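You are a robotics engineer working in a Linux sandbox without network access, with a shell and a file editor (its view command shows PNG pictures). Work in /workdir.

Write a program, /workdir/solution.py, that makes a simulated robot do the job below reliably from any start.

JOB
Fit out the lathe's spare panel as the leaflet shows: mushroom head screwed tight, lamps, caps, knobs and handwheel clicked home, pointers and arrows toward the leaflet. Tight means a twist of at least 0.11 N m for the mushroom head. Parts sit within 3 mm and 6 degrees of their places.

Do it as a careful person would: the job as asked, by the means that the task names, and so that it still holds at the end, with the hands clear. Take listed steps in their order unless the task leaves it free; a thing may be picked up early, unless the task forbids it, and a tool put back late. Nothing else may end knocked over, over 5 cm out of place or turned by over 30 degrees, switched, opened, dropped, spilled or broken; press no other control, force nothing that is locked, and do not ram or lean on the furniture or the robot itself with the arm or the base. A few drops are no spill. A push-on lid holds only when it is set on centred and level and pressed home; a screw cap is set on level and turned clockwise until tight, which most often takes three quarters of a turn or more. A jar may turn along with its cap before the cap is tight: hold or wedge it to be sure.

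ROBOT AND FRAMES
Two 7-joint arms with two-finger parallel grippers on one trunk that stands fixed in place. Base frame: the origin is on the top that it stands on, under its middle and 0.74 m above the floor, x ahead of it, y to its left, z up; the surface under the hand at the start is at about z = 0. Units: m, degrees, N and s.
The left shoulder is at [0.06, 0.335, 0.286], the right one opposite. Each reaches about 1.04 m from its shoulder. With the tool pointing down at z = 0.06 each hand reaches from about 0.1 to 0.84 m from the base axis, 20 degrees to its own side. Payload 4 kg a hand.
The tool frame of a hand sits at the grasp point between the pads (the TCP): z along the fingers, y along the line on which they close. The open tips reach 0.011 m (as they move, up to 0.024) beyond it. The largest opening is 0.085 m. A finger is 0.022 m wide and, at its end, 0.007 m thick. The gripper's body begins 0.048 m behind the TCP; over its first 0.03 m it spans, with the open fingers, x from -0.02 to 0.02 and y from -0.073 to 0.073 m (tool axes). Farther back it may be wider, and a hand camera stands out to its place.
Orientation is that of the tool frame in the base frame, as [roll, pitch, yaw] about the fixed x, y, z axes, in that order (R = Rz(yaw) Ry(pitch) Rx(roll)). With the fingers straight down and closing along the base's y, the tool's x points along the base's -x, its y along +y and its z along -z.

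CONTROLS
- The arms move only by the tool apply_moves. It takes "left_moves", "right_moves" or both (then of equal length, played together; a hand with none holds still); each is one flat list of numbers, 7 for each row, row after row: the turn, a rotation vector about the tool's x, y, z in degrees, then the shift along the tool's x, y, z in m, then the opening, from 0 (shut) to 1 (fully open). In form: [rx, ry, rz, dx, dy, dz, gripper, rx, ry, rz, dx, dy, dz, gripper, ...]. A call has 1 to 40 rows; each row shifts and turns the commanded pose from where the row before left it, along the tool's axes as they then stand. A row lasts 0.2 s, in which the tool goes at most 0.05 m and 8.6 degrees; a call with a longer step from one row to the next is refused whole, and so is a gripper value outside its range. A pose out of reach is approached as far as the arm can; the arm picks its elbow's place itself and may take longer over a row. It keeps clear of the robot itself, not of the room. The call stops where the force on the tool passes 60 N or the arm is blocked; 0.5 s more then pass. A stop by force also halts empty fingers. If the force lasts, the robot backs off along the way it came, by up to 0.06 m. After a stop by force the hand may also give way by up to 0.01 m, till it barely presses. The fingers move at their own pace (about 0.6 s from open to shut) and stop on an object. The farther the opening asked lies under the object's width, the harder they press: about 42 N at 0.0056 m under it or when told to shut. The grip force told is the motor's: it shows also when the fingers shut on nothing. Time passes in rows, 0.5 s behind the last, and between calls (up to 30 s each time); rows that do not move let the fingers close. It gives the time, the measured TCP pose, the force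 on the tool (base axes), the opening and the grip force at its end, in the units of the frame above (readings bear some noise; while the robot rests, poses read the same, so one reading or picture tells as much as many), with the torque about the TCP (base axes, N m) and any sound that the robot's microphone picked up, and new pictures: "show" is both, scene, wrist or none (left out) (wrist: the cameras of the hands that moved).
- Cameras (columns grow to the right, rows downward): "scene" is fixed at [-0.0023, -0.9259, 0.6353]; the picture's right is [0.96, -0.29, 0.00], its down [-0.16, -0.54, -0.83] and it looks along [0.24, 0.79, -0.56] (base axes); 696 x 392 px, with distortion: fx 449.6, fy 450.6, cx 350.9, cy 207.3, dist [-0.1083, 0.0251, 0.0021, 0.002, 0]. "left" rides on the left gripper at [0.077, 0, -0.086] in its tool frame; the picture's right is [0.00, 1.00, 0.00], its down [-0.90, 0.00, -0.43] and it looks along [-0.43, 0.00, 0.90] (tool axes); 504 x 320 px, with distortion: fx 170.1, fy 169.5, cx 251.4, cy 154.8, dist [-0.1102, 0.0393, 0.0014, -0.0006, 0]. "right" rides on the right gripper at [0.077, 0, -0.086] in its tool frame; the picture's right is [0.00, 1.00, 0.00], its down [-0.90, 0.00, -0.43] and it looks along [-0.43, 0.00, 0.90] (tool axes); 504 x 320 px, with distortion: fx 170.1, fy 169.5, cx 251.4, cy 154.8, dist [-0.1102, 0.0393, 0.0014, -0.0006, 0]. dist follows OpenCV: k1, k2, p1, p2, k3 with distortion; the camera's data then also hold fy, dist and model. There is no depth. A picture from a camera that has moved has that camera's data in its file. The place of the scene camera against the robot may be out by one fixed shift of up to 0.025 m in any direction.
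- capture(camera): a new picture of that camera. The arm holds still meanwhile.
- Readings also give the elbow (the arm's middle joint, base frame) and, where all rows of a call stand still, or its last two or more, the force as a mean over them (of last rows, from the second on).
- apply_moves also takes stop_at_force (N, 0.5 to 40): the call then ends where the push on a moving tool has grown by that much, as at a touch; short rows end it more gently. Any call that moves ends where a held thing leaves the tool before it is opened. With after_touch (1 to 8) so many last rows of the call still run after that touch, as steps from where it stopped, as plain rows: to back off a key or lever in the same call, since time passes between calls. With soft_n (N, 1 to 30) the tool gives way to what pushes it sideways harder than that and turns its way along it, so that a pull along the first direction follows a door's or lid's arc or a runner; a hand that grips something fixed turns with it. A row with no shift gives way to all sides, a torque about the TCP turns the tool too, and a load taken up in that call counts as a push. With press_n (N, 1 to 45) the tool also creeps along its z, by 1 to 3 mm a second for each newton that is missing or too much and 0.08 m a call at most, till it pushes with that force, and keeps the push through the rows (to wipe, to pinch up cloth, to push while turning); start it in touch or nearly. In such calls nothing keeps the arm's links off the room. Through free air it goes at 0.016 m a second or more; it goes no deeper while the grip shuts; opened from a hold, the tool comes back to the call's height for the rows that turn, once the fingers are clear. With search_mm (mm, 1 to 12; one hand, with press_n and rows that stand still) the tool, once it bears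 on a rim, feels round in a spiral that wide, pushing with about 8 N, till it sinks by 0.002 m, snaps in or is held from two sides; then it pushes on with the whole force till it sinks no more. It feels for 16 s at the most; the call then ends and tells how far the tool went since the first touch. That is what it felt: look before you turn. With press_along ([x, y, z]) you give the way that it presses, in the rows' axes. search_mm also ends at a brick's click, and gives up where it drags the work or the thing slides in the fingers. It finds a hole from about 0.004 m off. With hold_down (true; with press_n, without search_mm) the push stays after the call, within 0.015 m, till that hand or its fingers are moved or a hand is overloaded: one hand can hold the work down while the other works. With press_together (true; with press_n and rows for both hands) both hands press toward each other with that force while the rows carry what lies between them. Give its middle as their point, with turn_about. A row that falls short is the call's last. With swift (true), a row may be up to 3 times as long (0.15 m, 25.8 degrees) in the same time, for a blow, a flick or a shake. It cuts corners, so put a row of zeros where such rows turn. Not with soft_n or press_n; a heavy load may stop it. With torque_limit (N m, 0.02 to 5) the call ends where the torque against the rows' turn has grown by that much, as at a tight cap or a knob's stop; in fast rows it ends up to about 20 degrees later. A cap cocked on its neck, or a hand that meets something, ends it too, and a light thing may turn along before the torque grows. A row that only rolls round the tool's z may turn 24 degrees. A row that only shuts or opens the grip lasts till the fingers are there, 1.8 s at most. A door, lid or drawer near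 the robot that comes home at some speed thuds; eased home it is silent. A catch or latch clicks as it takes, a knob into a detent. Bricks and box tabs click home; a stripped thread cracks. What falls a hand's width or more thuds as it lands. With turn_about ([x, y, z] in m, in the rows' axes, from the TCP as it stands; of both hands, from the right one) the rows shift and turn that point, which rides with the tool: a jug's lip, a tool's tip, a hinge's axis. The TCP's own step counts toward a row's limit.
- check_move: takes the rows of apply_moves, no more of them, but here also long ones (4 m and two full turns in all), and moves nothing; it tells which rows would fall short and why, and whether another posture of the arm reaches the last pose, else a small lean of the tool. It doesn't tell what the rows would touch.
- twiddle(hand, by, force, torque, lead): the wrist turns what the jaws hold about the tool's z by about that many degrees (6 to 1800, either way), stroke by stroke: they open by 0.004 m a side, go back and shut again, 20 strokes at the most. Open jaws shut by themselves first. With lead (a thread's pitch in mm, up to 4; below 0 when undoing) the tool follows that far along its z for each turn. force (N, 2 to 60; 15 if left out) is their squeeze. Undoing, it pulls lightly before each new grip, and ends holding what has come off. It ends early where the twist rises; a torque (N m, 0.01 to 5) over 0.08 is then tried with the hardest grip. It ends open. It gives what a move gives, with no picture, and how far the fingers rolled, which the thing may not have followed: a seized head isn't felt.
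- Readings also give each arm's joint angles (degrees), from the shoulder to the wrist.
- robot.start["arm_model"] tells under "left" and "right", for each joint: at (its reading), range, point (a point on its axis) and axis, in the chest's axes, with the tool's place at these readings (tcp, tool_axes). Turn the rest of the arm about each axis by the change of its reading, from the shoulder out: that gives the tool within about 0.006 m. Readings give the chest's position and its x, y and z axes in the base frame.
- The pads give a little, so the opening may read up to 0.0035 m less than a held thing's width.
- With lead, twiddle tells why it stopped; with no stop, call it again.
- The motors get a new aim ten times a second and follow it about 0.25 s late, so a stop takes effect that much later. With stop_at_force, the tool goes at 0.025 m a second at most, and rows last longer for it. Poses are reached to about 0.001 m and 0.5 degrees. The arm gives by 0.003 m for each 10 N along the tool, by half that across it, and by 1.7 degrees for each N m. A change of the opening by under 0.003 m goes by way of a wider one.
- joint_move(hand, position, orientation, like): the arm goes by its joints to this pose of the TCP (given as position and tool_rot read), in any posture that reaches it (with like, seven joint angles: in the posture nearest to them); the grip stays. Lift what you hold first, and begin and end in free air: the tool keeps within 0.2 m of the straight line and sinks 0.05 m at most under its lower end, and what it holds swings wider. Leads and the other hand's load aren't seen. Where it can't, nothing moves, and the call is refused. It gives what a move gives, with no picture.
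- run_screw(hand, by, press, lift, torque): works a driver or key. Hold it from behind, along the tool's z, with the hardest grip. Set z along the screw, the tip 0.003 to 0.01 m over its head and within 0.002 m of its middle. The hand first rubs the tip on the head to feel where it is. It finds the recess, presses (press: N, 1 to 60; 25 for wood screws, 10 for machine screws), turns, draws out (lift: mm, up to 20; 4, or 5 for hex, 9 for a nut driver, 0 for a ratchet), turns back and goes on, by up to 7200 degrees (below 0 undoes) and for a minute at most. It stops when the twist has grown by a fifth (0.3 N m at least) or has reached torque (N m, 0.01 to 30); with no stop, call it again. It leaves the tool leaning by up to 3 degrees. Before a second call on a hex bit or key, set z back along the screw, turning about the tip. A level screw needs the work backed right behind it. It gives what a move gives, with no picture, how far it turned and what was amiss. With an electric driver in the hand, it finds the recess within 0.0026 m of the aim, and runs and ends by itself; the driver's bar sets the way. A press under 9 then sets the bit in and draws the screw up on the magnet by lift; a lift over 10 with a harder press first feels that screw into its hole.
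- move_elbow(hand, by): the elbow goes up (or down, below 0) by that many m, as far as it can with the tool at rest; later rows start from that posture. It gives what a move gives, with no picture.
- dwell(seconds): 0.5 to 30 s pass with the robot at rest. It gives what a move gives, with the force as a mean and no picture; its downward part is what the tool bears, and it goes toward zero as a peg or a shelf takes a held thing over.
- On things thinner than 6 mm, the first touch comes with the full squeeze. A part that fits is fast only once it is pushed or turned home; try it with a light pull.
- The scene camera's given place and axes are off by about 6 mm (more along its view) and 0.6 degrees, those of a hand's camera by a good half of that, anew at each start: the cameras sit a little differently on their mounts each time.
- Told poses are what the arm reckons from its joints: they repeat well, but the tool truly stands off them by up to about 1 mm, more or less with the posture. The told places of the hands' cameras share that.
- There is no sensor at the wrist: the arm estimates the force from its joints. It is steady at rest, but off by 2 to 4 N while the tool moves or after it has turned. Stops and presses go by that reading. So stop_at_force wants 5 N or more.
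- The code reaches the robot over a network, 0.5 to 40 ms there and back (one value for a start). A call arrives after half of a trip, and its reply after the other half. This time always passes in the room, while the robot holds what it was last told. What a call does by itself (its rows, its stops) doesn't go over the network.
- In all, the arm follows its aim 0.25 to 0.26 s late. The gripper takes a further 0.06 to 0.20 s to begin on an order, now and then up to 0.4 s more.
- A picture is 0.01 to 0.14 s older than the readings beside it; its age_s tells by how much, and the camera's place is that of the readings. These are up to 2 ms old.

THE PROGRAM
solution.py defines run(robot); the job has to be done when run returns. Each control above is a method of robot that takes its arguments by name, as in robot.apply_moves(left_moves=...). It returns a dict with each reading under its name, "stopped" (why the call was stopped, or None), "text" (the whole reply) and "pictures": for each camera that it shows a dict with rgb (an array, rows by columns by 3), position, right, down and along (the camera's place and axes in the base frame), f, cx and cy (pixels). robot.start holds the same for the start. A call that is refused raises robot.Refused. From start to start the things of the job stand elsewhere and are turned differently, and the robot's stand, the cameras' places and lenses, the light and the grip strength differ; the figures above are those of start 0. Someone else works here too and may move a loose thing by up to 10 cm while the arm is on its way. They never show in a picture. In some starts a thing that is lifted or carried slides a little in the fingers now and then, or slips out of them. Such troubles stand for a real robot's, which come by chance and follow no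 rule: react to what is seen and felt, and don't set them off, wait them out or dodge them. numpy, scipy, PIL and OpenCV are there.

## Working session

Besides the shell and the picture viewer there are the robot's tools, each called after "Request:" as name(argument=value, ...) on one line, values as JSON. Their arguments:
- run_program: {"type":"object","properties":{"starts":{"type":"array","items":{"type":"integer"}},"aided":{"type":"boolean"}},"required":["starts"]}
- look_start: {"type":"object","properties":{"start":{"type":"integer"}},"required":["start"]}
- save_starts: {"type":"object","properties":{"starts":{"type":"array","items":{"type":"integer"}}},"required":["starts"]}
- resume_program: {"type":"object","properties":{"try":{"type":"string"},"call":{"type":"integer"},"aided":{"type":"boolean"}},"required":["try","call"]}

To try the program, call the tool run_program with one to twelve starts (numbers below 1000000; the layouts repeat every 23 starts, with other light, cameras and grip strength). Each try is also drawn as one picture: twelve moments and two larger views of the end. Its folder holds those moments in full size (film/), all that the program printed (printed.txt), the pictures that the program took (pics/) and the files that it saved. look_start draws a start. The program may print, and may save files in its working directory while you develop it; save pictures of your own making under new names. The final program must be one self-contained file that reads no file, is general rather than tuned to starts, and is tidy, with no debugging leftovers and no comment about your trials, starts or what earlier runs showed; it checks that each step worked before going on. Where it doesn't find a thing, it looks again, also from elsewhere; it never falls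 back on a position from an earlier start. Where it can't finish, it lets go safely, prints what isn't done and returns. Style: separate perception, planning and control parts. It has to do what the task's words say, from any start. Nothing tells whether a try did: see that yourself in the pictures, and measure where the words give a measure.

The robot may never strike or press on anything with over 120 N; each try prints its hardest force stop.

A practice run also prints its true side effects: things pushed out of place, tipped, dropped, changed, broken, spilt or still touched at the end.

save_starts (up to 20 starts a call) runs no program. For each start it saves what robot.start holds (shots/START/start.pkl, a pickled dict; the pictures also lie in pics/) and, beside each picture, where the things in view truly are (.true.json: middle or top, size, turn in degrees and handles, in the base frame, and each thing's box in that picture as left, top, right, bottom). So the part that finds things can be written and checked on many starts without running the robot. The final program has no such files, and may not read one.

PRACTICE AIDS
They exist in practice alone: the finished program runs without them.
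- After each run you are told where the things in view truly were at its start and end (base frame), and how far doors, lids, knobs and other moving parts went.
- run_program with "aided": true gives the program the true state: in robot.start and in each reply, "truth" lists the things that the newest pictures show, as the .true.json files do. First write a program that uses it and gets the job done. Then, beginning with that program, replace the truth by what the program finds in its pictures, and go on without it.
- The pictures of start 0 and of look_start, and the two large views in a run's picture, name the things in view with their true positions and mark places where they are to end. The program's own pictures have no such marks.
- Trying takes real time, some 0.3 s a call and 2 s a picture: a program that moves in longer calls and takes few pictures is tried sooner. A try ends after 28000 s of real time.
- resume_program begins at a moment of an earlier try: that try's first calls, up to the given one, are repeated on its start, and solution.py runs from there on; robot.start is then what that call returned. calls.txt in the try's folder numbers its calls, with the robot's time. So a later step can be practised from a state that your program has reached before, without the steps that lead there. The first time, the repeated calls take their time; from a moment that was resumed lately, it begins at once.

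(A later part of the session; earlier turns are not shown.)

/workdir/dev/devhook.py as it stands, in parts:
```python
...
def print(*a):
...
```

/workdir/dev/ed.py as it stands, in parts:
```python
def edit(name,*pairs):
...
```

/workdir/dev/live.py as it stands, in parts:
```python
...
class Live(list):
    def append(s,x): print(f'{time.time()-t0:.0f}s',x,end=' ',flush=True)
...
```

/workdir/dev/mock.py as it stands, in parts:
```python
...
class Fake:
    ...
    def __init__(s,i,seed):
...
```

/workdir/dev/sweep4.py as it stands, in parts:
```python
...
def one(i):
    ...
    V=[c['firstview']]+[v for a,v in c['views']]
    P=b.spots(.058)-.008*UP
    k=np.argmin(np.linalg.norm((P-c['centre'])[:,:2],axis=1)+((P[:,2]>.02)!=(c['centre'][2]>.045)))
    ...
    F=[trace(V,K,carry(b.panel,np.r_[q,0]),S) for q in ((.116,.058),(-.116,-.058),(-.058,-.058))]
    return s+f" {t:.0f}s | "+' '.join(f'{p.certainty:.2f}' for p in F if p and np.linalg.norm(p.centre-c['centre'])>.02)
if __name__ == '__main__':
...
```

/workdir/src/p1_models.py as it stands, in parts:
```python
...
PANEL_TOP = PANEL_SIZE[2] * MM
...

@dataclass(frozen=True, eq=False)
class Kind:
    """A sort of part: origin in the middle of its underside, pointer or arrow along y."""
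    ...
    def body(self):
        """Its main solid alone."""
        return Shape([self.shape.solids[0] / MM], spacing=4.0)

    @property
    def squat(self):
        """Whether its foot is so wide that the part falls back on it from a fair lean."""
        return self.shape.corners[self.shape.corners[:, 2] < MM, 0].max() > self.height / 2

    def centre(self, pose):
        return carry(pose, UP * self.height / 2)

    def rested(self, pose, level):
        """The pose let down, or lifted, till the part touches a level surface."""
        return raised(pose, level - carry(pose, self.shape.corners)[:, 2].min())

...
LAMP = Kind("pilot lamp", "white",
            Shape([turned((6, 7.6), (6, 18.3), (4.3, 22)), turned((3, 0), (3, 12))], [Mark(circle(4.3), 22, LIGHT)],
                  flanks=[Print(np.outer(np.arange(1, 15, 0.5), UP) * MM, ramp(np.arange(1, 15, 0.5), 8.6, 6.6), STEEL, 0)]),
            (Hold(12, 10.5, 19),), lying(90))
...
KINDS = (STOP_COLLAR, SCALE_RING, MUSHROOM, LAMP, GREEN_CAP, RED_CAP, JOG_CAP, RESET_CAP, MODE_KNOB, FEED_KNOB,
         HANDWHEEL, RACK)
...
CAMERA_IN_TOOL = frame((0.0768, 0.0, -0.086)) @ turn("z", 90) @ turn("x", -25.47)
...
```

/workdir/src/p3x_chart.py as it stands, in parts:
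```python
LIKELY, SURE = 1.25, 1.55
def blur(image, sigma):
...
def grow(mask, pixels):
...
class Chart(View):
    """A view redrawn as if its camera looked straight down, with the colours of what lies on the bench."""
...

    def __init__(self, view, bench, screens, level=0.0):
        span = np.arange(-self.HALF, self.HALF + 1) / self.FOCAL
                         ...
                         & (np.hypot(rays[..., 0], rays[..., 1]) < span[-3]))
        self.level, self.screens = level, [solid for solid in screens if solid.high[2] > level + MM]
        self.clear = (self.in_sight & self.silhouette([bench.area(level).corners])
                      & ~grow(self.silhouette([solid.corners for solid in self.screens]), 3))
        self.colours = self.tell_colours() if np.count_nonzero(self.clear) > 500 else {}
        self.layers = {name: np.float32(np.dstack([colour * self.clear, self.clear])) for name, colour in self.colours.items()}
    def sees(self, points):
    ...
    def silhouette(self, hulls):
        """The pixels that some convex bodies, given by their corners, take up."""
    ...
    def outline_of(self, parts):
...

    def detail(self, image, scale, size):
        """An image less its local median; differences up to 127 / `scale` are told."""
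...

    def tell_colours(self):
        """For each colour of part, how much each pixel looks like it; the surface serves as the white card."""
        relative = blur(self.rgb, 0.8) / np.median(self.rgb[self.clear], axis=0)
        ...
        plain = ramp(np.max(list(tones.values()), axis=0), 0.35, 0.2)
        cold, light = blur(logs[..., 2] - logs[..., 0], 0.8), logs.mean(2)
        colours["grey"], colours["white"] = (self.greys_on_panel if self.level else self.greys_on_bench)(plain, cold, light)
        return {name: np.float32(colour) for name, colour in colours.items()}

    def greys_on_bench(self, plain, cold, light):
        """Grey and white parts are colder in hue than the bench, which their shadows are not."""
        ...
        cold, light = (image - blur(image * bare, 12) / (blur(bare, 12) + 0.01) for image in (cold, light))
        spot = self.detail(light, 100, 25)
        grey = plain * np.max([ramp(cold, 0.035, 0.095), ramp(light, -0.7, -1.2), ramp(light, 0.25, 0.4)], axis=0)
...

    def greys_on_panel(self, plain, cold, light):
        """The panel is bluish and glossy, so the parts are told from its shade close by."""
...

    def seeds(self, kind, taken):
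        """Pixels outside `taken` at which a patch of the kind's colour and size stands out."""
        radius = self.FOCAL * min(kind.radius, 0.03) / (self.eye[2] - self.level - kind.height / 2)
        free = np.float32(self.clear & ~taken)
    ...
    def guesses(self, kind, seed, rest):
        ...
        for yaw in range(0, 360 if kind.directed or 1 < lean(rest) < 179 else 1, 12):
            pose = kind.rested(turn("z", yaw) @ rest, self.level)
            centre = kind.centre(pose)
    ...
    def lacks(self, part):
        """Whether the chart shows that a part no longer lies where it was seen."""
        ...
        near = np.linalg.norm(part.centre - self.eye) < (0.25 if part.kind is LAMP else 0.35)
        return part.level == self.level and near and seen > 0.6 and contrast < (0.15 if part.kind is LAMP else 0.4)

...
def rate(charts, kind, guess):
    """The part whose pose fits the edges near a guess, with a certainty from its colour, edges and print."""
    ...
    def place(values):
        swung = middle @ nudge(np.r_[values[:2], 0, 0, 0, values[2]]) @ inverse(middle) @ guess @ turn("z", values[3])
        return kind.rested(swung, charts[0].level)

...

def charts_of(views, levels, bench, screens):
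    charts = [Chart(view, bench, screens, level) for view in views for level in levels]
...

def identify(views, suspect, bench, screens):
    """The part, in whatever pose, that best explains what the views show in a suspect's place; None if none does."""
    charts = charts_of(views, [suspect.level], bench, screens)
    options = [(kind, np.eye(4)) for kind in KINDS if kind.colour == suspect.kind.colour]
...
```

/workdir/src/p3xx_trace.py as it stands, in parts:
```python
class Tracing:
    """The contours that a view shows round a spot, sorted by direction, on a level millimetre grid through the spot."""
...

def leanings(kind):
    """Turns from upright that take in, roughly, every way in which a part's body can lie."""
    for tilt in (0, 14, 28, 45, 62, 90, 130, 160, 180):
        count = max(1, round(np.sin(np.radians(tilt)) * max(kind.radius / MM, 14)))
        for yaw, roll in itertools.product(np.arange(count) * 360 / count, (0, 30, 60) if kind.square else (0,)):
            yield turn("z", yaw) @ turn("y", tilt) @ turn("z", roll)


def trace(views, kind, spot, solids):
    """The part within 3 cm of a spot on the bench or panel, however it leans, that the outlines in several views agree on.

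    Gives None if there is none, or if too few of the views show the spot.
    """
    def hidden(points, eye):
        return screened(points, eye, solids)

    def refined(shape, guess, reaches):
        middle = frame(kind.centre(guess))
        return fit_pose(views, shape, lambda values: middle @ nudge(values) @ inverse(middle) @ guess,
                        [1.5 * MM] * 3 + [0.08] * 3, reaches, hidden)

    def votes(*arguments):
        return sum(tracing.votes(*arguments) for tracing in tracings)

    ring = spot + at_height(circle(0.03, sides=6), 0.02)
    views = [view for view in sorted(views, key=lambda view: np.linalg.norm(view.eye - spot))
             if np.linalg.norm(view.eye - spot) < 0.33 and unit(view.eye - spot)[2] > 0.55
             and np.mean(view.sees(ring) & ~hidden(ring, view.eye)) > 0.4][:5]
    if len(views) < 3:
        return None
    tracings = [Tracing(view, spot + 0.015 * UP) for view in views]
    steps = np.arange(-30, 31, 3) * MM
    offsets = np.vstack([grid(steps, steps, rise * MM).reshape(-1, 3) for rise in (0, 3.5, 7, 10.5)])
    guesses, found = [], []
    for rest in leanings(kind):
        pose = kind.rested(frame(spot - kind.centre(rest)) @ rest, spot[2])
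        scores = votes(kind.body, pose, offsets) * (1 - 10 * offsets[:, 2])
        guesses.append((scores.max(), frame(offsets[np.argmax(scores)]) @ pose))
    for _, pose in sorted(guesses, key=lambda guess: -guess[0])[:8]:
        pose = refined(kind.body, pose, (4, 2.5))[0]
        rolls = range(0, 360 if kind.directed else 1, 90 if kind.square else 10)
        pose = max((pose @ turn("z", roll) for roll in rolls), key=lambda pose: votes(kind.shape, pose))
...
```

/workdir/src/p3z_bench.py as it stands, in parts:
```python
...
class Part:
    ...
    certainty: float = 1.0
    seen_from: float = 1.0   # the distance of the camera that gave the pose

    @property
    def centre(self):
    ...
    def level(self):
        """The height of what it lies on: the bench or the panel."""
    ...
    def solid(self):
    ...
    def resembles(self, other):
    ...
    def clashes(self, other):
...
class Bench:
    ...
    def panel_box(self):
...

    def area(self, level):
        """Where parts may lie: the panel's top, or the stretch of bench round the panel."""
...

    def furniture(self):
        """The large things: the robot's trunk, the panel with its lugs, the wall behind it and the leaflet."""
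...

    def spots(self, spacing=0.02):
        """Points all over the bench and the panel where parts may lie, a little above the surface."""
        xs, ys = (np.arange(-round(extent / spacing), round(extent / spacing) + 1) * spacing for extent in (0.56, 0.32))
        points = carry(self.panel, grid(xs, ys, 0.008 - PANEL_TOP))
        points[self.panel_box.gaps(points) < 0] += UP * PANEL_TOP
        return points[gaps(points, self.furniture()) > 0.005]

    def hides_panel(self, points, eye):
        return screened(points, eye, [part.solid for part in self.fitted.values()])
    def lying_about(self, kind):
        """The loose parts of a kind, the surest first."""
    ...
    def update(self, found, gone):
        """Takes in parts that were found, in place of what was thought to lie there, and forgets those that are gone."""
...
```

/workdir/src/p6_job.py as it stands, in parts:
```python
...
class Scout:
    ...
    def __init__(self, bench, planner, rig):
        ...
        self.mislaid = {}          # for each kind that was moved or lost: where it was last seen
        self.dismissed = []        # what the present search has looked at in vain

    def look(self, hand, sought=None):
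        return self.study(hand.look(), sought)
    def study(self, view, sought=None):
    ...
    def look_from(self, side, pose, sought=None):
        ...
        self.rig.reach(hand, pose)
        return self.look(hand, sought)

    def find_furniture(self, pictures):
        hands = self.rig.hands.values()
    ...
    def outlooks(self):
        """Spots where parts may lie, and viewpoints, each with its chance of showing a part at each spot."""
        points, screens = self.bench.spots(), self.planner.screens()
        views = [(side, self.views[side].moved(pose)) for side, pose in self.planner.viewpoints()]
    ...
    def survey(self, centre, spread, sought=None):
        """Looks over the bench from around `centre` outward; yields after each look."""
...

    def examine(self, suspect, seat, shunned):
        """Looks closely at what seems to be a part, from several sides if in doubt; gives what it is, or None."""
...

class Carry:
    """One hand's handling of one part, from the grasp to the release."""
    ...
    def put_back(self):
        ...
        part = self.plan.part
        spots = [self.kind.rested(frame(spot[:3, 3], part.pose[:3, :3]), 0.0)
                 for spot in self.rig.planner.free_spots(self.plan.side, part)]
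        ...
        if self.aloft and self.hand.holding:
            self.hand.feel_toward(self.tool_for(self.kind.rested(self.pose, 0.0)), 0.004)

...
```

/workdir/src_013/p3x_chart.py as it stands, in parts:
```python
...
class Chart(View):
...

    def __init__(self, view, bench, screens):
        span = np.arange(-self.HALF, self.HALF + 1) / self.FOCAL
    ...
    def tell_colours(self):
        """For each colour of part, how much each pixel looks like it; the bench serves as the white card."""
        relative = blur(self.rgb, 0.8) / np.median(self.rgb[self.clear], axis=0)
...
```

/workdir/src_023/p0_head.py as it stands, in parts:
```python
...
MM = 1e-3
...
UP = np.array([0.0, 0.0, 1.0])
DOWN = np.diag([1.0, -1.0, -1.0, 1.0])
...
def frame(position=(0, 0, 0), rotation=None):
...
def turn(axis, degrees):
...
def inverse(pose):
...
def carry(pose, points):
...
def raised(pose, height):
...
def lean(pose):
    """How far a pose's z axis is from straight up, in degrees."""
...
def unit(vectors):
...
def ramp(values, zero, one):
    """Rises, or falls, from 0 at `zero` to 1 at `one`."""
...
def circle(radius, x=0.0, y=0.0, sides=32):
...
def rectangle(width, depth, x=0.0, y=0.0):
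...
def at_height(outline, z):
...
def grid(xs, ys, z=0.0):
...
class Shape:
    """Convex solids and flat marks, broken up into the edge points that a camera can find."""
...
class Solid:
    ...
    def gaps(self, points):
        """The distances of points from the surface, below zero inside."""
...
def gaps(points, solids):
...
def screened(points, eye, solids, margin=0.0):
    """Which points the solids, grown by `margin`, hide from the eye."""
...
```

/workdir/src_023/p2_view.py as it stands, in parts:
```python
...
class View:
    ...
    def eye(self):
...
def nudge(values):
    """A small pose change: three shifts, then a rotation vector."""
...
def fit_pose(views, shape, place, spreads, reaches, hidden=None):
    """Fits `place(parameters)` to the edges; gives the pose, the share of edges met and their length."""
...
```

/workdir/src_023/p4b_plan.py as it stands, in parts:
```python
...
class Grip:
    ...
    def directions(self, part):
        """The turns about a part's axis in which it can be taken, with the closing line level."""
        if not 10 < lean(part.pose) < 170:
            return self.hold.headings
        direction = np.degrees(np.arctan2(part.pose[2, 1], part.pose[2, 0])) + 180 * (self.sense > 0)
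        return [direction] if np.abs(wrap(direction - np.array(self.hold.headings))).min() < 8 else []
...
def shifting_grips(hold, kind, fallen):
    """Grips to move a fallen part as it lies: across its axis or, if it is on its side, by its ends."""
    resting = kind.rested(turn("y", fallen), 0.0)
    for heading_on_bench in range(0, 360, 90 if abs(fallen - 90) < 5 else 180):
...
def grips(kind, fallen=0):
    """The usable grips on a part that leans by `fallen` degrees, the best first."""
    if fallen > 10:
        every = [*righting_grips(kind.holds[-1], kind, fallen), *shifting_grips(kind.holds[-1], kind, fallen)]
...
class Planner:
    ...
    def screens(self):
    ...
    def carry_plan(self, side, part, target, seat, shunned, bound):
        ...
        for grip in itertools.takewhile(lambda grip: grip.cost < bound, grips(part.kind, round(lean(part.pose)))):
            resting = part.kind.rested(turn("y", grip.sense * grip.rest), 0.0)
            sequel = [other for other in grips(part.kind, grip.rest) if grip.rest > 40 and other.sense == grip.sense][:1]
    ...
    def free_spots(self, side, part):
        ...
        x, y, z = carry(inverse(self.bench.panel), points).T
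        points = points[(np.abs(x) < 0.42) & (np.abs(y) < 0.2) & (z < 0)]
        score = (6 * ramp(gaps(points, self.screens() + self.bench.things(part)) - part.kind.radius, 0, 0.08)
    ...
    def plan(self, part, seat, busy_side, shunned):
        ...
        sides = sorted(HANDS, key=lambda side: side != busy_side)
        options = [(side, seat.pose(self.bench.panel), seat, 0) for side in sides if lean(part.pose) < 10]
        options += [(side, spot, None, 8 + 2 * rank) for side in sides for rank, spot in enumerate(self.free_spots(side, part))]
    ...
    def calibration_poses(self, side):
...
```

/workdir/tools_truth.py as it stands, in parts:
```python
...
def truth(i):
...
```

```bash
cd /workdir && cat > /tmp/a.py <<'E'
from dev.sweep4 import *
for i in (15,35,33,48):
    c=C[i]; K=c['kind']; b=c['bench']
    pose=frame(c['centre']-UP*K.height/2); pts=carry(pose,K.shape.corners)
    print(i,carry(inverse(b.panel),c['centre'])*1e3,[(p.kind.name,round(p.certainty,2),round(p.solid.gaps(pts).min()*1e3)) for p in b.loose if p.solid.gaps(pts).min()<.005],gaps(pts,c['planner'].screens()).min(),[(n,np.linalg.norm(e-c['centre'])) for n,e in c['earlier']])
    P=b.spots(.058); print(sorted(np.abs((P-c['centre'])[:,:2]).max(1))[:3])
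E
python - < /tmp/a.py; cat dev/trouble.py; cat dev/mk.sh; sed -n 1,40p dev/t37.py
```

```text
15 [-280.8    46.36  -39.96] [('green button cap', np.float64(1.61), -8)] 0.08643962782402771 []
[np.float64(0.01162194410150963), np.float64(0.04637795496342395), np.float64(0.04877658925936633)]
35 [-206.88  -99.49  -31.06] [('green button cap', np.float64(1.87), -12)] 0.040933842573010075 [('scale ring', np.float64(0.35548417686304973))]
[np.float64(0.02512640657838037), np.float64(0.032873593098951985), np.float64(0.04148611665380092)]
33 [82.52 51.22 13.09] [] 0.0002393378264642712 [('mushroom head', np.float64(0.43896469106296004)), ('mode knob', np.float64(0.09219544457292883))]
[np.float64(0.02456119180087296), np.float64(0.033437554929878155), np.float64(0.05100133946701002)]
48 [61.6  15.32 19.05] [] 0.0060506106660585795 [('scale ring', np.float64(0.09401063769595437)), ('pilot lamp', np.float64(0.3265914879478643)), ('reset key cap', np.float64(0.06700746227100382)), ('mode knob', np.float64(0.02300000000000002))]
[np.float64(0.01532543933401287), np.float64(0.042674559221795305), np.float64(0.054387421975605144)]

# ---- practice: put each part down badly first, then let the job recover it ----
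_fill=Job.fill; _grips=grips
def _fill2(self,seat):
    global grips
    rng=np.random.default_rng([int(1e4*abs(_spy[0].start['left_position'][2])),SEATS.index(seat)])
    mode=rng.choice(MODES)
    if mode=='side' and seat.fixing=='lay': mode='none'
    log('TROUBLE',seat.label,mode)
    try:
        if mode!='none':
            part=self.scout.find(seat,[])
            if mode=='side':
                G=[replace(g,rest=90) for g in _grips(part.kind,90) if g.rest==0]
                grips=lambda k,f=0:G if f==0 else _grips(k,f)
                opts=[self.planner.carry_plan(s,part,next(self.planner.free_spots(s,part)),None,[],30) for s in HANDS]
                grips=_grips
                plan=min(opts,key=lambda o:o[0])[1]
                if plan: self.carry_out(plan); log('LAID',show(plan.target),plan.target[:3,2])
            else:
                plan=self.planner.plan(part,seat,self.rig.busy,[]); self.scout.ready(plan.side)
                h=Carry(self.bench,self.rig,plan); h.come_near(); self.bench.loose.remove(part); h.take()
                to=h.tool_for(plan.target); d=(h.hand.aim-to)[:3,3]*[1,1,0]
                if mode=='panel': h.bring(raised(frame(unit(d)*rng.choice([0,.02,.035,.05])+np.r_[rng.uniform(-.004,.004,2),0])@to,HOVER))
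                h.let_go(); self.scout.mislaid[part.kind]=h.pose[:3,3]; self.scout.look(h.hand,part.kind)
                log('DROPPED',[(t['name'],t['centre'],t['tilt']) for t in _spy[0].truth if t['name'] in part.kind.name],h.pose[:3,3])
    except Setback as e: log('trouble failed',e)
    return _fill(self,seat)
Job.fill=_fill2
#!/bin/bash
cd /workdir; export OMP_NUM_THREADS=1 OPENBLAS_NUM_THREADS=1
timeout 560 python3 -m dev.${2:-mock} $1 $(seq 0 2 22) > /tmp/a.txt 2>&1 & timeout 560 python3 -m dev.${2:-mock} $1 $(seq 1 2 22) > /tmp/b.txt 2>&1; wait; cat /tmp/a.txt /tmp/b.txt | sort | uniq | sort -n | sed 's/<The panel is fitted out.>//; s/Setback: //g' | cut -c1-200 | head -32
from dev.cases import *
if not os.path.exists('/tmp/cases.pkl'):
    out=[]
    for c in cases([os.path.basename(p) for p in sorted(glob.glob('/workdir/runs/02*')) if 'TROUBLE' in open(p+'/log.txt').read()]):
        e=pickle.load(open(f"/workdir/runs/{c['run']}/end.pkl",'rb'))
        vs=c['views']; near=sorted((v for v in vs if v.sees(c['centre'][None])[0]),key=lambda v:np.linalg.norm(v.eye-c['centre']))[:8]
        keep=[v for v in vs if v in near or v in vs[:10]]
        out.append((c['run'],c['seat'].label,c['t'],[s.label for s in c['fitted']],e,[(dict(rgb=v.rgb.astype(np.uint8),f=v.focal[0],fy=v.focal[1],cx=v.centre[0]+.5,cy=v.centre[1]+.5,dist=v.distortion),v.tool,v.opening,v.mount.pose,v.index,v.truth) for v in keep]))
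    pickle.dump(out,open('/tmp/cases.pkl','wb'))
def load(only=None):
    for n,(run,label,t,fitted,e,vs) in enumerate(pickle.load(open('/tmp/cases.pkl','rb'))):
        if only and n not in only: continue
        b=Bench(); b.panel=e['panel']; b.leaflet=e['leaflet']; b.fitted={s:Part(s.kind,s.pose(b.panel)) for s in SEATS if s.label in fitted}
        V=[]
        for p,tool,op,m,i,tr in vs: v=View(p,tool,op,Mount(m)); v.index=i; v.truth=tr; V.append(v)
        c=np.array(t['centre'])
        for v in V:
            for p in trueparts(v):
                if np.linalg.norm(p.centre-c)>.02 and p.t['tilt']<5: p.certainty,p.seen_from=2,.1; b.update([p],[])
        yield n,run,next(s for s in SEATS if s.label==label),t,c,V,b,Planner(b,e['start'])
if __name__=='__main__':
    only=[int(a) for a in sys.argv[1:]]
    for n,run,seat,t,c,V,b,pl in load(only):
        kind=seat.kind; sc=pl.screens()
        if not only: print(f"{n}:{run[-3:]} {kind.name[:9]} {t['tilt']}",end='; '); continue
        print(n,run,kind.name,t['tilt'])
        for v in sorted((v for v in V if v.sees(c[None])[0]),key=lambda v:np.linalg.norm(v.eye-c))[:3]:
            ch=Chart(v,b,sc,PANEL_TOP*(c[2]>PANEL_TOP)); px=ch.project(c)
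            if not ch.colours: continue
            S=ch.seeds(kind,ch.clear&False); d=[round(np.linalg.norm(s-px)) for s in S]
            R=[rate([ch],kind,g) for rest in (np.eye(4),*kind.tumbles) for g in ch.guesses(kind,px,rest)]
            r=max(R,key=lambda p:p.certainty,default=None)
            print('  ',v.index,'seed',min(d,default=None),r and f'c{r.certainty:.2f} l{lean(r.pose):.0f} {np.ravel(ch.patch(kind,r.pose))} mark {ch.print_score(kind,r.pose):.2f} err{(r.centre-c)*1e3}')
```

```bash
cd /workdir && python - <<'E'
from dev.ed import edit
edit('p3xx',('def leanings(kind):','def trace(','''def leanings(kind):
    """Turns from upright that take in, roughly, every way in which a part's body can lie, either end up."""
    for tilt in range(0, 91, 15):
        count = max(1, round(np.sin(np.radians(tilt)) * max(kind.radius / MM, 14)))
        for yaw, roll in itertools.product(np.arange(count) * 360 / count, (0, 30, 60) if kind.square else (0,)):
            yield turn("z", yaw) @ turn("y", tilt) @ turn("z", roll)


def outline_guesses(tracings, body, rests, spot):
    """The poses within 3 cm of a spot in which a body, in one of some turns, runs best along the contours."""
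    steps = np.arange(-30, 31, 3) * MM
    offsets = np.vstack([grid(steps, steps, rise * MM).reshape(-1, 3) for rise in np.linspace(0, 14, 5)])
    guesses = []
    for rest in rests:
        corners = carry(rest, body.corners)
        pose = frame(spot - np.r_[corners.mean(0)[:2], corners[:, 2].min()]) @ rest
        scores = sum(tracing.votes(body, pose, offsets) for tracing in tracings)
        guesses.append((scores.max(), frame(offsets[np.argmax(scores)]) @ pose))
    return [pose for _, pose in sorted(guesses, key=lambda guess: -guess[0])[:8]]


'''),
('def trace(views',None,'''def trace(views, kind, spot, solids):
    """The part near a spot on the bench or panel, however it leans, on which three or more views agree; else None."""
    def hidden(points, eye):
        return screened(points, eye, solids)

    def refined(shape, guess, reaches):
        middle = frame(kind.centre(guess))
        return fit_pose(views, shape, lambda values: middle @ nudge(values) @ inverse(middle) @ guess,
                        [1.5 * MM] * 3 + [0.08] * 3, reaches, hidden)

    def votes(pose):
        return sum(tracing.votes(kind.shape, pose)[0] for tracing in tracings)

    ring = spot + at_height(circle(0.03, sides=6), 0.02)
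    views = [view for view in sorted(views, key=lambda view: np.linalg.norm(view.eye - spot))
             if np.linalg.norm(view.eye - spot) < 0.33 and unit(view.eye - spot)[2] > 0.55
             and np.mean(view.sees(ring) & ~hidden(ring, view.eye)) > 0.4][:5]
    if len(views) < 3:
        return None
    tracings = [Tracing(view, spot + 0.015 * UP) for view in views]
    ends = (np.eye(4), frame(2 * kind.body.corners.mean(0)) @ turn("x", 180))
    rolls = range(0, 360 if kind.directed else 1, 90 if kind.square else 10)
    found = []
    for guess in outline_guesses(tracings, kind.body, leanings(kind), spot):
        body = refined(kind.body, guess, (4, 2.5))[0]
        whole = max((body @ end @ turn("z", roll) for end in ends for roll in rolls), key=votes)
        pose, share, length = refined(kind.shape, whole, (2.5, 1.5))
        if gaps(kind.centre(pose), solids) > 3 * MM and gaps(carry(pose, kind.shape.corners), solids).min() > -6 * MM:
            askew = min(abs(lean(pose) - lean(rest)) for rest in (np.eye(4), *kind.tumbles))
            evidence = 2.5 * (share * length + votes(pose)) / (length + 30) + 0.2 * ramp(askew, 15, 5)
            found.append(Part(kind, pose, evidence, traced=True))
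    return max((part for part in found if part.certainty > SURE), key=lambda part: part.certainty, default=None)
'''))
edit('p3x_',('def __init__(self, view, bench, screens, level=0.0):','def __init__(self, view, bench, screens):'),
('''        self.level, self.screens = level, [solid for solid in screens if solid.high[2] > level + MM]
        self.clear = (self.in_sight & self.silhouette([bench.area(level).corners])
                      & ~grow(self.silhouette([solid.corners for solid in self.screens]), 3))
''','''        self.screens = screens
        self.clear = (self.in_sight & self.silhouette([bench.area])
                      & ~grow(self.silhouette([solid.corners for solid in screens]), 3))
'''),
('''        cold, light = blur(logs[..., 2] - logs[..., 0], 0.8), logs.mean(2)
        colours["grey"], colours["white"] = (self.greys_on_panel if self.level else self.greys_on_bench)(plain, cold, light)
''','''        colours["grey"], colours["white"] = self.greys(plain, blur(logs[..., 2] - logs[..., 0], 0.8), logs.mean(2))
'''),('def greys_on_bench','def greys'),('    def greys_on_panel','    def seeds',''),
('    def detail(self','    def tell_colours',''),
('spot = self.detail(light, 100, 25)','''levels = np.uint8(np.clip(128.5 + 100 * light * self.clear, 0, 255))
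        spot = light - (cv2.medianBlur(levels, 25) - np.float32(128)) / 100'''),
('the surface serves','the bench serves'),
('self.eye[2] - self.level - kind','self.eye[2] - kind'),('@ rest, self.level)','@ rest)'),('part.level == self.level and','not part.level and'),
('kind.rested(swung, charts[0].level)','kind.rested(swung)'),
('def charts_of(','def identify(','''def charts_of(views, bench, screens):
    return [chart for chart in (Chart(view, bench, screens) for view in views) if chart.colours]


def find_parts(view, bench, screens, sought=None):
    """The parts that a view shows anew or from nearer than before, and the known parts that it shows to be gone.

    A part of the kind that is sought may also have fallen over.
    """
    chart = Chart(view, bench, screens)
    if not chart.colours:
        return [], []
    gone = [part for part in bench.loose if chart.lacks(part)]
    settled = [part for part in bench.loose if part not in gone
               and part.seen_from < np.linalg.norm(part.centre - view.eye) + 0.02 and part.certainty > SURE]
    found, chosen = [], []
    for kinds, fallen in ((KINDS, False), ([sought] if sought else [], True)):
        taken = grow(chart.outline_of(settled + [part for part in found if part.certainty > SURE + 0.2]), 3)
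        found += [rate([chart], kind, guess) for kind in kinds for seed in chart.seeds(kind, taken)
                  for rest in (kind.tumbles if fallen else [np.eye(4)]) for guess in chart.guesses(kind, seed, rest)]
    taken = chart.outline_of(settled)
    for part in sorted(found, key=lambda part: (part.kind is LAMP) - part.certainty):
        outline = chart.outline_of([part])
        if part.certainty > LIKELY and grow(taken, 2)[outline].mean() < 0.4:
            chosen.append(part)
            taken |= outline
    return chosen, gone


'''),('charts_of(views, [suspect.level], bench','charts_of(views, bench'))
edit('p1',('''    def rested(self, pose, level):
        """The pose let down, or lifted, till the part touches a level surface."""
        return raised(pose, level - carry''','''    def rested(self, pose):
        """The pose let down, or lifted, till the part touches the bench."""
        return raised(pose, -carry'''))
edit('p3z',('''camera that gave the pose
''','''camera that gave the pose
    traced: bool = False     # whether it was found by its outline alone, which leaves its lean a little open
'''),('    def area(self, level):','    def furniture','''    @property
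    def area(self):
        """The corners of the stretch of bench round the panel where parts may lie."""
        return carry(self.panel, at_height(rectangle(1.16, 0.7), -PANEL_TOP))

'''),
('''    def spots(self, spacing=0.02):''','''    def hides_panel''','''    def spots(self, spacing=0.02):
        """Points all over the bench and the panel where parts may lie."""
        xs, ys = (np.arange(-round(extent / spacing), round(extent / spacing) + 1) * spacing for extent in (0.56, 0.32))
        points = carry(self.panel, grid(xs, ys, -PANEL_TOP))
        points[self.panel_box.gaps(points + 0.008 * UP) < 0] += UP * PANEL_TOP
        return points[gaps(points + 0.008 * UP, self.furniture()) > 0.005]

'''))
edit('p4b',('kind.rested(turn("y", fallen), 0.0)','kind.rested(turn("y", fallen))'),('grip.sense * grip.rest), 0.0)','grip.sense * grip.rest))'),
('''        """The turns about a part's axis in which it can be taken, with the closing line level."""
        if not 10 < lean(part.pose) < 170:
            return self.hold.headings
''','''        """The turns about a part's axis in which it can be taken, with the closing line about level."""
        if not FALLEN < round(lean(part.pose)) < 170:
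            return [angle for angle in self.hold.headings if abs((part.pose @ turn("z", angle))[2, 1]) < 0.25]
'''),('    if fallen > 10:','    if fallen > FALLEN:'),
('''@dataclass(frozen=True, eq=False)
class Grip:''','''FALLEN = 35                  # the lean in degrees up to which a part is taken as if it stood upright


@dataclass(frozen=True, eq=False)
class Grip:'''),
('if lean(part.pose) < 10]','if lean(part.pose) < 1 and not part.traced]'),
('(np.abs(y) < 0.2) & (z < 0)]','(np.abs(y) < 0.2) & (z < -PANEL_TOP / 2)]'))
edit('p6',('''        self.dismissed = []        # what the present search has looked at in vain
''','''        self.dismissed = []        # what the present search has looked at in vain
        self.recent = []           # the views of the present search
'''),
('''        return self.look(hand, sought)

''','''        self.recent.append(self.look(hand, sought))
        return self.recent[-1]

'''),
('self.bench.spots(), self.planner.screens()','self.bench.spots() + 0.008 * UP, self.planner.screens()'),
('    def examine(self','class Carry:','''    def close_looks(self, part, side, grasp=DOWN):
        """Yields up to four close views of a part, each from another side."""
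        eyes = []
        for _ in range(4):
            lookout = self.planner.lookout(part, self.views[side], side, grasp, eyes)
            if lookout is None:
                return
            eyes.append((lookout[1] @ CAMERA_IN_TOOL)[:3, 3])
            with suppress(Setback):
                yield self.look_from(*lookout)

    def examine(self, suspect, seat, shunned):
        """Looks closely at what seems to be a part, from several sides if in doubt; gives what it is, or None."""
        plan = self.planner.plan(suspect, seat, self.rig.busy, shunned)
        side, grasp = (plan.side, suspect.pose @ plan.grasp) if plan else (self.rig.busy, DOWN)
        trusted = suspect.certainty > SURE and suspect.kind not in self.mislaid
        forgiving = not suspect.kind.directed or (plan and plan.grip.hold.squares)
        views, part = [], None
        suspect.seen_from = np.inf
        for view in self.close_looks(suspect, side, grasp):
            views.append(view)
            there = [other for other in self.bench.loose if other.clashes(suspect)]
            if len(views) == 1 and not there:
                self.study(view, suspect.kind)
                return None
            if trusted and forgiving and there and there[0] is not suspect and there[0].resembles(suspect):
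                return there[0]
            if len(views) > 1:
                part = identify(views, suspect, self.bench, self.planner.screens())
            if part and part.certainty > SURE and (trusted or len(views) > 2):
                break
        if len(views) < 2 and suspect.certainty > SURE:
            return suspect
        self.bench.update([part] if part else [], [suspect])
        if part is None or part.kind is not suspect.kind:
            self.dismissed.append(suspect)
        return part

    def comb(self, kind, spots):
        """Seeks a part by its outline, spot by spot, till close looks bear one out."""
        solids = self.planner.screens() + [part.solid for part in self.bench.loose
                                           if part.kind is not kind and part.certainty > SURE]
        for suspect in filter(None, (trace(self.recent, kind, spot, solids) for spot in spots)):
            views = list(self.close_looks(suspect, self.rig.busy))
            part = trace(views, kind, np.r_[suspect.centre[:2], suspect.level], solids) if len(views) > 2 else suspect
            if part:
                self.bench.update([part], [])
                return

    def search(self, kind):
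        """Looks for a part ever farther from where it was last seen, by colour and then by outline; yields after each step."""
        centre = self.mislaid.get(kind, self.bench.panel[:3, 3])
        looks = self.survey(centre, 0.08 if kind in self.mislaid else 0.3, kind)
        spots = sorted(self.bench.spots(0.058), key=lambda spot: np.linalg.norm((spot - centre)[:2]) - 2 * spot[2])
        yield from itertools.islice(looks, 5)
        for pose in self.planner.calibration_poses(self.rig.busy):
            with suppress(Setback):
                yield self.look_from(self.rig.busy, pose, kind)
        for count in (30, 120):
            self.comb(kind, spots[:count])
            yield True
            yield from looks

    def find(self, seat, shunned):
        """A loose part for a seat that a close look has borne out; None if none is to be found."""
        kind, steps, self.dismissed, self.recent = seat.kind, None, [], []
        for _ in range(75):
            suspects = [part for part in self.bench.lying_about(kind)
                        if part.traced or sum(map(part.clashes, self.dismissed)) <= (part.certainty > SURE)]
            if suspects:
                part = suspects[0] if suspects[0].traced else self.examine(suspects[0], seat, shunned)
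                if part and part.kind is kind:
                    return part
                if suspects[0].certainty > SURE:
                    self.mislaid[kind], steps = suspects[0].centre, None
            else:
                steps = steps or self.search(kind)
                if not next(steps, False):
                    break
        return None


'''),
('part.pose[:3, :3]), 0.0)','part.pose[:3, :3]))'),('self.kind.rested(self.pose, 0.0)','self.kind.rested(self.pose)'))
E
sed -i 's/P=b.spots(.058)-.008\*UP/P=b.spots(.058)/' dev/sweep4.py; grep -n "level" src/p*.py | cut -c1-150; cat dev/mock.py | head -70
```

```text
src/p0_head.py:133:    """An anticlockwise outline on a level face; `tint` is the colour inside less that outside."""
src/p3x_chart.py:72:        levels = np.uint8(np.clip(128.5 + 100 * light * self.clear, 0, 255))
src/p3x_chart.py:73:        spot = light - (cv2.medianBlur(levels, 25) - np.float32(128)) / 100
src/p3x_chart.py:147:        return not part.level and near and seen > 0.6 and contrast < (0.15 if part.kind is LAMP else 0.4)
src/p3xx_trace.py:4:    """The contours that a view shows round a spot, sorted by direction, on a level millimetre grid through the spot."""
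src/p3z_bench.py:16:    def level(self):
src/p4a_arm.py:60:    def at_level(self, stance, height):
src/p4b_plan.py:43:        """The turns about a part's axis in which it can be taken, with the closing line about level."""
src/p4b_plan.py:75:        width, level = (kind.height / MM,) * 2 if heading_on_bench % 180 else (hold.width, hold.bottom + hold.top)
src/p4b_plan.py:76:        x, y, z = carry(resting, UP * level / 2 * MM)
src/p4b_plan.py:154:        levels = (0.11, 0.135, 0.16, 0.23, HIGH)
src/p4b_plan.py:155:        for height in ([upper] + [level for level in levels if level > upper + 0.005]
src/p4b_plan.py:156:                       + [level for level in reversed(levels) if lower < level < upper - 0.005]):
src/p4b_plan.py:157:            ends = arm.at_level(first, height), arm.at_level(last, height)
src/p4b_plan.py:296:        floor, top = part.level, 2 * part.centre[2] - part.level
src/p5_control.py:152:        for level in (max(height, 0.2), HIGH + 0.05):
src/p5_control.py:153:            goal = arm.pose(np.clip(radius, 0.3, 0.55), bearing, level, np.clip(twist, -130, 130))
src/p5_control.py:155:                if level > hand.aim[2, 3] + 0.005:
src/p5_control.py:156:                    self.go(hand, raised(hand.aim, level - hand.aim[2, 3]))
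src/p6_job.py:156:            part = trace(views, kind, np.r_[suspect.centre[:2], suspect.level], solids) if len(views) > 2 else suspect
src/p6_job.py:324:        for spot in spots if part.level else [part.pose] + spots:
from dev.lib import *
import dev.lib as L
from tools_truth import truth
NAMES={s.kind.name:s.kind for s in SEATS}
PANELS={0:(.295,-.2),1:(.295,0),2:(.245,-.15),3:(.295,0),4:(.295,-.1),5:(.295,0),6:(.295,-.1),7:(.295,-.2),8:(.295,0),9:(.295,0),10:(.295,-.1),11:(.295,0),12:(.295,0),13:(.295,-.2),14:(.245,-.15),15:(.295,0),16:(.547,.0),17:(.295,0),18:(.195,0),19:(.295,-.2),20:(.295,-.1),21:(.295,-.2),22:(.245,-.05)}
class Fake:
    class Refused(Exception): pass
    def __init__(s,i,seed):
        s.start=pickle.load(open(f'shots/{i}/start.pkl','rb')); s.r=dict(s.start); b=s.b=Bench(); s.pl=Planner(b,s.r)
        P=lambda t:frame([*t['centre'][:2],0])@turn('z',t['yaw']); T=truth(i); rng=np.random.default_rng(seed)
        b.panel=frame((*PANELS[i],.045))@turn('z',180 if i==16 else -90); b.leaflet=P([t for t in T if t['name']=='leaflet'][0])
        b.loose=[Part(RACK,b.panel@shift(-.2905,-.064,-.045))]
        for seat in SEATS:
            t=next((t for t in T if t['name'] in seat.kind.name),None)
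            if t: T.remove(t)
            p=p0=P(t) if t else b.panel@shift(-.2,-.1,-.045)
            while seed or not t:
                p=shift(*rng.uniform(-.06,.06,2))@p0@turn('z',rng.uniform(0,360))
                if gaps(p[:3,3]+[0,0,.01],s.pl.screens()+b.things())>seat.kind.radius+.008: break
            b.loose.append(Part(seat.kind,p if seat.kind.directed else frame(p[:3,3])))
        s.cmd={h:Hand(None,h,s.r).tool for h in HANDS}; s.held=None; s.n=0; s.rows=0
    def put(s,h,q):
        T=s.pl.arms[h].chain(q)[2]; s.r.update({h+'_position':T[:3,3],h+'_tool_rot':Rotation.from_matrix(T[:3,:3]).as_euler('xyz',degrees=True),h+'_joint angles':np.degrees(q),h+'_mean force':[0,0,0]}); s.n+=1
        if s.held and s.held[0]==h: s.held[1].pose=T@s.held[2]
        return dict(s.r,stopped=None,heard='snap')
    def apply_moves(s,**k):
        h='left' if 'left_moves' in k else 'right'; q=s.pl.joints(h)
        for row in np.reshape(k[h+'_moves'],(-1,7)):
            assert np.linalg.norm(row[:3])<8.6 and np.linalg.norm(row[3:6])<.05 and 0<=row[6]<=1
            s.cmd[h]=s.cmd[h]@nudge(np.r_[row[3:6],np.radians(row[:3])]); n=s.pl.arms[h].solve(s.cmd[h],q); s.rows+=1
            if n is None: s.cmd[h]=s.pl.arms[h].chain(q)[2]; return dict(s.put(h,q),stopped='LIMIT %s'%np.degrees(q).round())
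            q=n
        w=row[6]*.085
        if w>0 and s.held and s.held[0]==h:
            p=s.held[1]; s.held=None
            if p.centre[2]>.04: s.b.loose.remove(p)
            else: p.pose=raised(p.pose,-carry(p.pose,p.kind.shape.corners)[:,2].min())
        if w==0:
            if not s.held: p=min(s.b.loose,key=lambda p:distance(p.pose,s.cmd[h])); s.held=h,p,inverse(s.cmd[h])@p.pose
            w=s.width
        s.r[h+'_opening']=w
        return s.put(h,q)
    def check_move(s,**k): return dict(text='every row')
    def joint_move(s,hand,like,**k): s.cmd[hand]=s.pl.arms[hand].chain(np.radians(like))[2]; return s.put(hand,np.radians(like))
    def twiddle(s,**k): s.tw=getattr(s,'tw',0)+k['by']; return dict(s.r,stopped='torque asked for' if s.tw>1080 else None,**{'fingers rolled':k['by']*(s.tw<=1080)})
    def capture(s,camera): return dict(pictures=s.start['pictures'])
def trial(i,seed,setup=None):
    f=Fake(i,seed); out=[]
    if setup: setup(f)
    exec(open('/workdir/dev/mockpatch.py').read(),vars(L)); L.patch(f,out)
    t=time.time()
    try: L.run(f)
    except Exception as e:
        import traceback; out.append('CRASH '+traceback.format_exc()[-400:])
    print(i,seed,f'{time.time()-t:.0f}s n{f.n}',' '.join(out),flush=True)
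if __name__=='__main__':
    for i in sys.argv[2:]: trial(int(i),int(sys.argv[1]))
```

```bash
cd /workdir && time OMP_NUM_THREADS=1 OPENBLAS_NUM_THREADS=1 timeout 575 python -m dev.sweep4 | sed 's/ knob//; s/ key cap//; s/ button cap//; s/ head//' | paste - - | column -t -s$'\t'
```

```text
bash: column: command not found

real	6m7.773s
user	11m45.972s
sys	0m12.155s
```

```bash
cd /workdir && cat src/p*.py > /tmp/s.py && python -m py_compile /tmp/s.py && wc -l /tmp/s.py && grep -c "def comb\|def trace\|def outline_guesses" /tmp/s.py; OMP_NUM_THREADS=1 OPENBLAS_NUM_THREADS=1 timeout 560 python -m dev.sweep4 > /tmp/sweep4.txt 2>&1; sed 's/ knob//; s/ key cap//; s/ button cap//; s/ head//' /tmp/sweep4.txt | paste - -
```

```text
2451 /tmp/s.py
3
0 stop collar t180 z0.005 c3.79 l2 e1 5s | 	1 scale ring t12 z0.056 c2.76 l13 e1 6s | 1.56
2 mushroom t0 z0.059 c2.82 l0 e0 3s | 	3 mode t130 z0.058 c1.99 l130 e1 5s | 
4 feed t0 z0.058 c2.26 l0 e1 y1 4s | 	5 handwheel t0 z0.015 c2.59 l3 e1 y3 4s | 
6 mushroom t180 z0.014 c3.03 l3 e7 3s | 	7 red t0 z0.015 c3.08 l0 e1 2s | 
8 mode t0 z0.058 c2.53 l0 e1 y-0 4s | 	9 feed t130 z0.058 c2.63 l131 e0 4s | 
10 handwheel t18 z0.067 c2.02 l19 e0 y-2 7s | 	11 jog t0 z0.053 c2.62 l3 e0 y0 4s | 
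12 reset t0 z0.008 c3.10 l6 e1 y0 4s | 1.62	13 feed t0 z0.058 c2.46 l1 e1 y-0 4s | 
14 handwheel t90 z0.024 c2.32 l90 e1 4s | 	15 stop collar t0 z0.005 None 3s | 
16 mushroom t0 z0.014 c3.28 l0 e1 2s | 	17 mode t0 z0.058 c2.65 l1 e1 y-1 4s | 
18 scale ring t0 z0.05 c3.16 l0 e1 5s | 	19 pilot lamp t90 z0.051 c2.10 l94 e1 2s | 
20 green t0 z0.06 c2.58 l2 e1 2s | 	21 mode t90 z0.062 c1.77 l87 e1 4s | 
22 feed t130 z0.013 c2.05 l129 e1 2s | 	23 handwheel t31 z0.07 c2.03 l32 e0 5s | 
24 pilot lamp t90 z0.051 c2.40 l85 e1 2s | 1.59	25 reset t0 z0.008 c2.69 l2 e1 y-0 3s | 
26 handwheel t0 z0.015 c2.78 l2 e1 y-6 5s | 	27 scale ring t180 z0.005 c3.85 l1 e0 2s | 
28 mode t89 z0.017 c2.17 l88 e2 4s | 	29 feed t90 z0.062 c2.06 l89 e1 4s | 
30 handwheel t90 z0.024 c1.94 l93 e1 6s | 	31 mushroom t60 z0.018 c2.60 l60 e0 2s | 
32 mode t0 z0.058 c2.56 l1 e0 y-0 3s | 	33 feed t0 z0.058 c2.34 l1 e1 y-2 3s | 
34 scale ring t0 z0.05 c3.52 l1 e1 4s | 	35 mushroom t0 z0.014 None 2s | 
36 mode t0 z0.058 c2.32 l1 e1 y-1 3s | 	37 feed t0 z0.058 c2.45 l1 e1 y0 3s | 
38 scale ring t12 z0.056 c2.82 l13 e1 4s | 	39 mushroom t61 z0.018 None 0s | 
40 pilot lamp t180 z0.011 c1.81 l13 e3 1s | 1.75	41 mode t0 z0.058 c2.26 l0 e1 y-1 4s | 
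42 feed t180 z0.058 c2.38 l179 e1 4s | 	43 handwheel t0 z0.015 c2.68 l2 e0 y2 5s | 
44 scale ring t0 z0.05 c3.29 l0 e1 5s | 1.56	45 pilot lamp t90 z0.006 c1.86 l35 e6 2s | 
46 reset t0 z0.053 c3.08 l1 e0 y0 4s | 	47 mode t130 z0.058 c2.20 l128 e1 4s | 
48 feed t27 z0.064 None 4s | 	49 handwheel t90 z0.024 None 0s | 
50 pilot lamp t90 z0.006 None 2s | 	51 reset t90 z0.011 c2.19 l92 e1 3s | 
52 mode t0 z0.058 c1.81 l1 e1 y-0 4s | 	53 feed t90 z0.017 c1.93 l92 e1 4s | 
54 handwheel t90 z0.024 None 0s | 	
```

```bash
cd /workdir && python - <<'E'
from dev.ed import edit
edit('p3xx',('def leanings(kind):','def trace(','''def outline_guess(tracings, kind, tilt, spot):
    """The pose within 3 cm of a spot in which a part's body, leaning by `tilt`, runs best along the contours."""
    steps = np.arange(-30, 31, 3) * MM
    offsets = np.vstack([grid(steps, steps, rise * MM).reshape(-1, 3) for rise in np.linspace(0, 14, 5)])
    count = max(1, round(np.sin(np.radians(tilt)) * max(kind.radius / MM, 14)))
    guesses = []
    for yaw, roll in itertools.product(np.arange(count) * 360 / count, (0, 30, 60) if kind.square else (0,)):
        rest = turn("z", yaw) @ turn("y", tilt) @ turn("z", roll)
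        corners = carry(rest, kind.body.corners)
        pose = frame(spot - np.r_[corners.mean(0)[:2], corners[:, 2].min()]) @ rest
        scores = sum(tracing.votes(kind.body, pose, offsets) for tracing in tracings)
        guesses.append((scores.max(), frame(offsets[np.argmax(scores)]) @ pose))
    return max(guesses, key=lambda guess: guess[0])[1]


'''),
('''    for guess in outline_guesses(tracings, kind.body, leanings(kind), spot):
        body = refined(kind.body, guess, (4, 2.5))[0]
''','''    for tilt in (0, 15, 30, 45, 60, 75, 90, 180):
        body = refined(kind.body, outline_guess(tracings, kind, tilt, spot), (4, 2.5))[0]
'''))
edit('p1',('''        """Its main solid alone."""
        return Shape([self.shape.solids[0] / MM], spacing=4.0)''','''        """Its shape without marks, pointer or handle."""
        return Shape([solid / MM for solid in self.shape.solids[:1 if self.directed else None]], spacing=4.0)'''))
edit('sweep4',("f'{p.certainty:.2f}' for p in F","f'{p.certainty:.2f}@{(carry(inverse(b.panel),p.centre)*1e3).round()}l{lean(p.pose):.0f}' for p in F"))
E
OMP_NUM_THREADS=1 OPENBLAS_NUM_THREADS=1 timeout 570 python -m dev.sweep4 > /tmp/sweep4.txt 2>&1; sed 's/ knob//; s/ key cap//; s/ button cap//; s/ head//; s/ z0[.0-9]*//' /tmp/sweep4.txt | paste - - -
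```

```text
0 stop collar t180 c3.79 l2 e1 4s | 	1 scale ring t12 c2.76 l13 e1 5s | 1.56@[101.  63.  28.]l91	2 mushroom t0 c2.80 l0 e0 3s | 
3 mode t130 c1.99 l130 e1 4s | 	4 feed t0 c2.26 l0 e1 y1 4s | 	5 handwheel t0 c2.60 l177 e14 y-131 3s | 
6 mushroom t180 c3.01 l1 e7 3s | 	7 red t0 c3.08 l0 e1 1s | 	8 mode t0 c2.52 l0 e1 y-0 3s | 
9 feed t130 c2.63 l131 e0 3s | 	10 handwheel t18 c2.02 l19 e0 y-2 5s | 	11 jog t0 c2.57 l2 e0 y0 3s | 
12 reset t0 c3.10 l5 e1 y0 3s | 1.62@[85. 63.  8.]l91	13 feed t0 c2.47 l1 e1 y-0 4s | 	14 handwheel t90 c1.67 l88 e14 3s | 
15 stop collar t0 None 2s | 	16 mushroom t0 c3.25 l0 e1 4s | 	17 mode t0 c2.64 l1 e1 y-1 3s | 
18 scale ring t0 c3.16 l0 e1 4s | 	19 pilot lamp t90 c2.10 l93 e1 2s | 	20 green t0 c2.23 l5 e2 2s | 
21 mode t90 c1.77 l87 e1 3s | 	22 feed t130 c2.05 l129 e1 2s | 	23 handwheel t31 c2.02 l32 e0 4s | 
24 pilot lamp t90 c2.41 l85 e1 2s | 1.64@[82. 63. 24.]l71	25 reset t0 c2.68 l2 e1 y-1 3s | 	26 handwheel t0 c2.92 l178 e13 y-119 6s | 
27 scale ring t180 c3.84 l1 e0 2s | 	28 mode t89 c2.17 l88 e2 4s | 	29 feed t90 c2.06 l89 e1 3s | 
30 handwheel t90 c1.94 l93 e2 5s | 	31 mushroom t60 c2.61 l60 e0 2s | 	32 mode t0 c2.54 l0 e0 y-0 3s | 
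33 feed t0 c2.35 l1 e1 y-2 3s | 	34 scale ring t0 c3.52 l1 e1 4s | 	35 mushroom t0 c1.83 l84 e6 4s | 
36 mode t0 c2.31 l1 e1 y-1 4s | 	37 feed t0 c2.45 l1 e1 y0 4s | 	38 scale ring t12 c2.82 l13 e1 3s | 
39 mushroom t61 None 0s | 	40 pilot lamp t180 c1.81 l11 e3 2s | 1.63@[137.  70.   3.]l95	41 mode t0 c2.25 l0 e1 y-1 4s | 
42 feed t180 c2.36 l179 e1 4s | 	43 handwheel t0 c2.68 l2 e0 y2 4s | 	44 scale ring t0 c3.29 l0 e1 3s | 1.56@[94. 64. 27.]l90
45 pilot lamp t90 c2.06 l95 e1 2s | 	46 reset t0 c3.08 l1 e0 y0 3s | 	47 mode t130 c2.20 l128 e1 3s | 
48 feed t27 None 3s | 	49 handwheel t90 None 0s | 	50 pilot lamp t90 c1.67 l84 e2 2s | 
51 reset t90 c2.19 l92 e1 3s | 	52 mode t0 c1.81 l1 e1 y-0 4s | 	53 feed t90 c1.93 l92 e1 3s | 
54 handwheel t90 None 0s | 		
```

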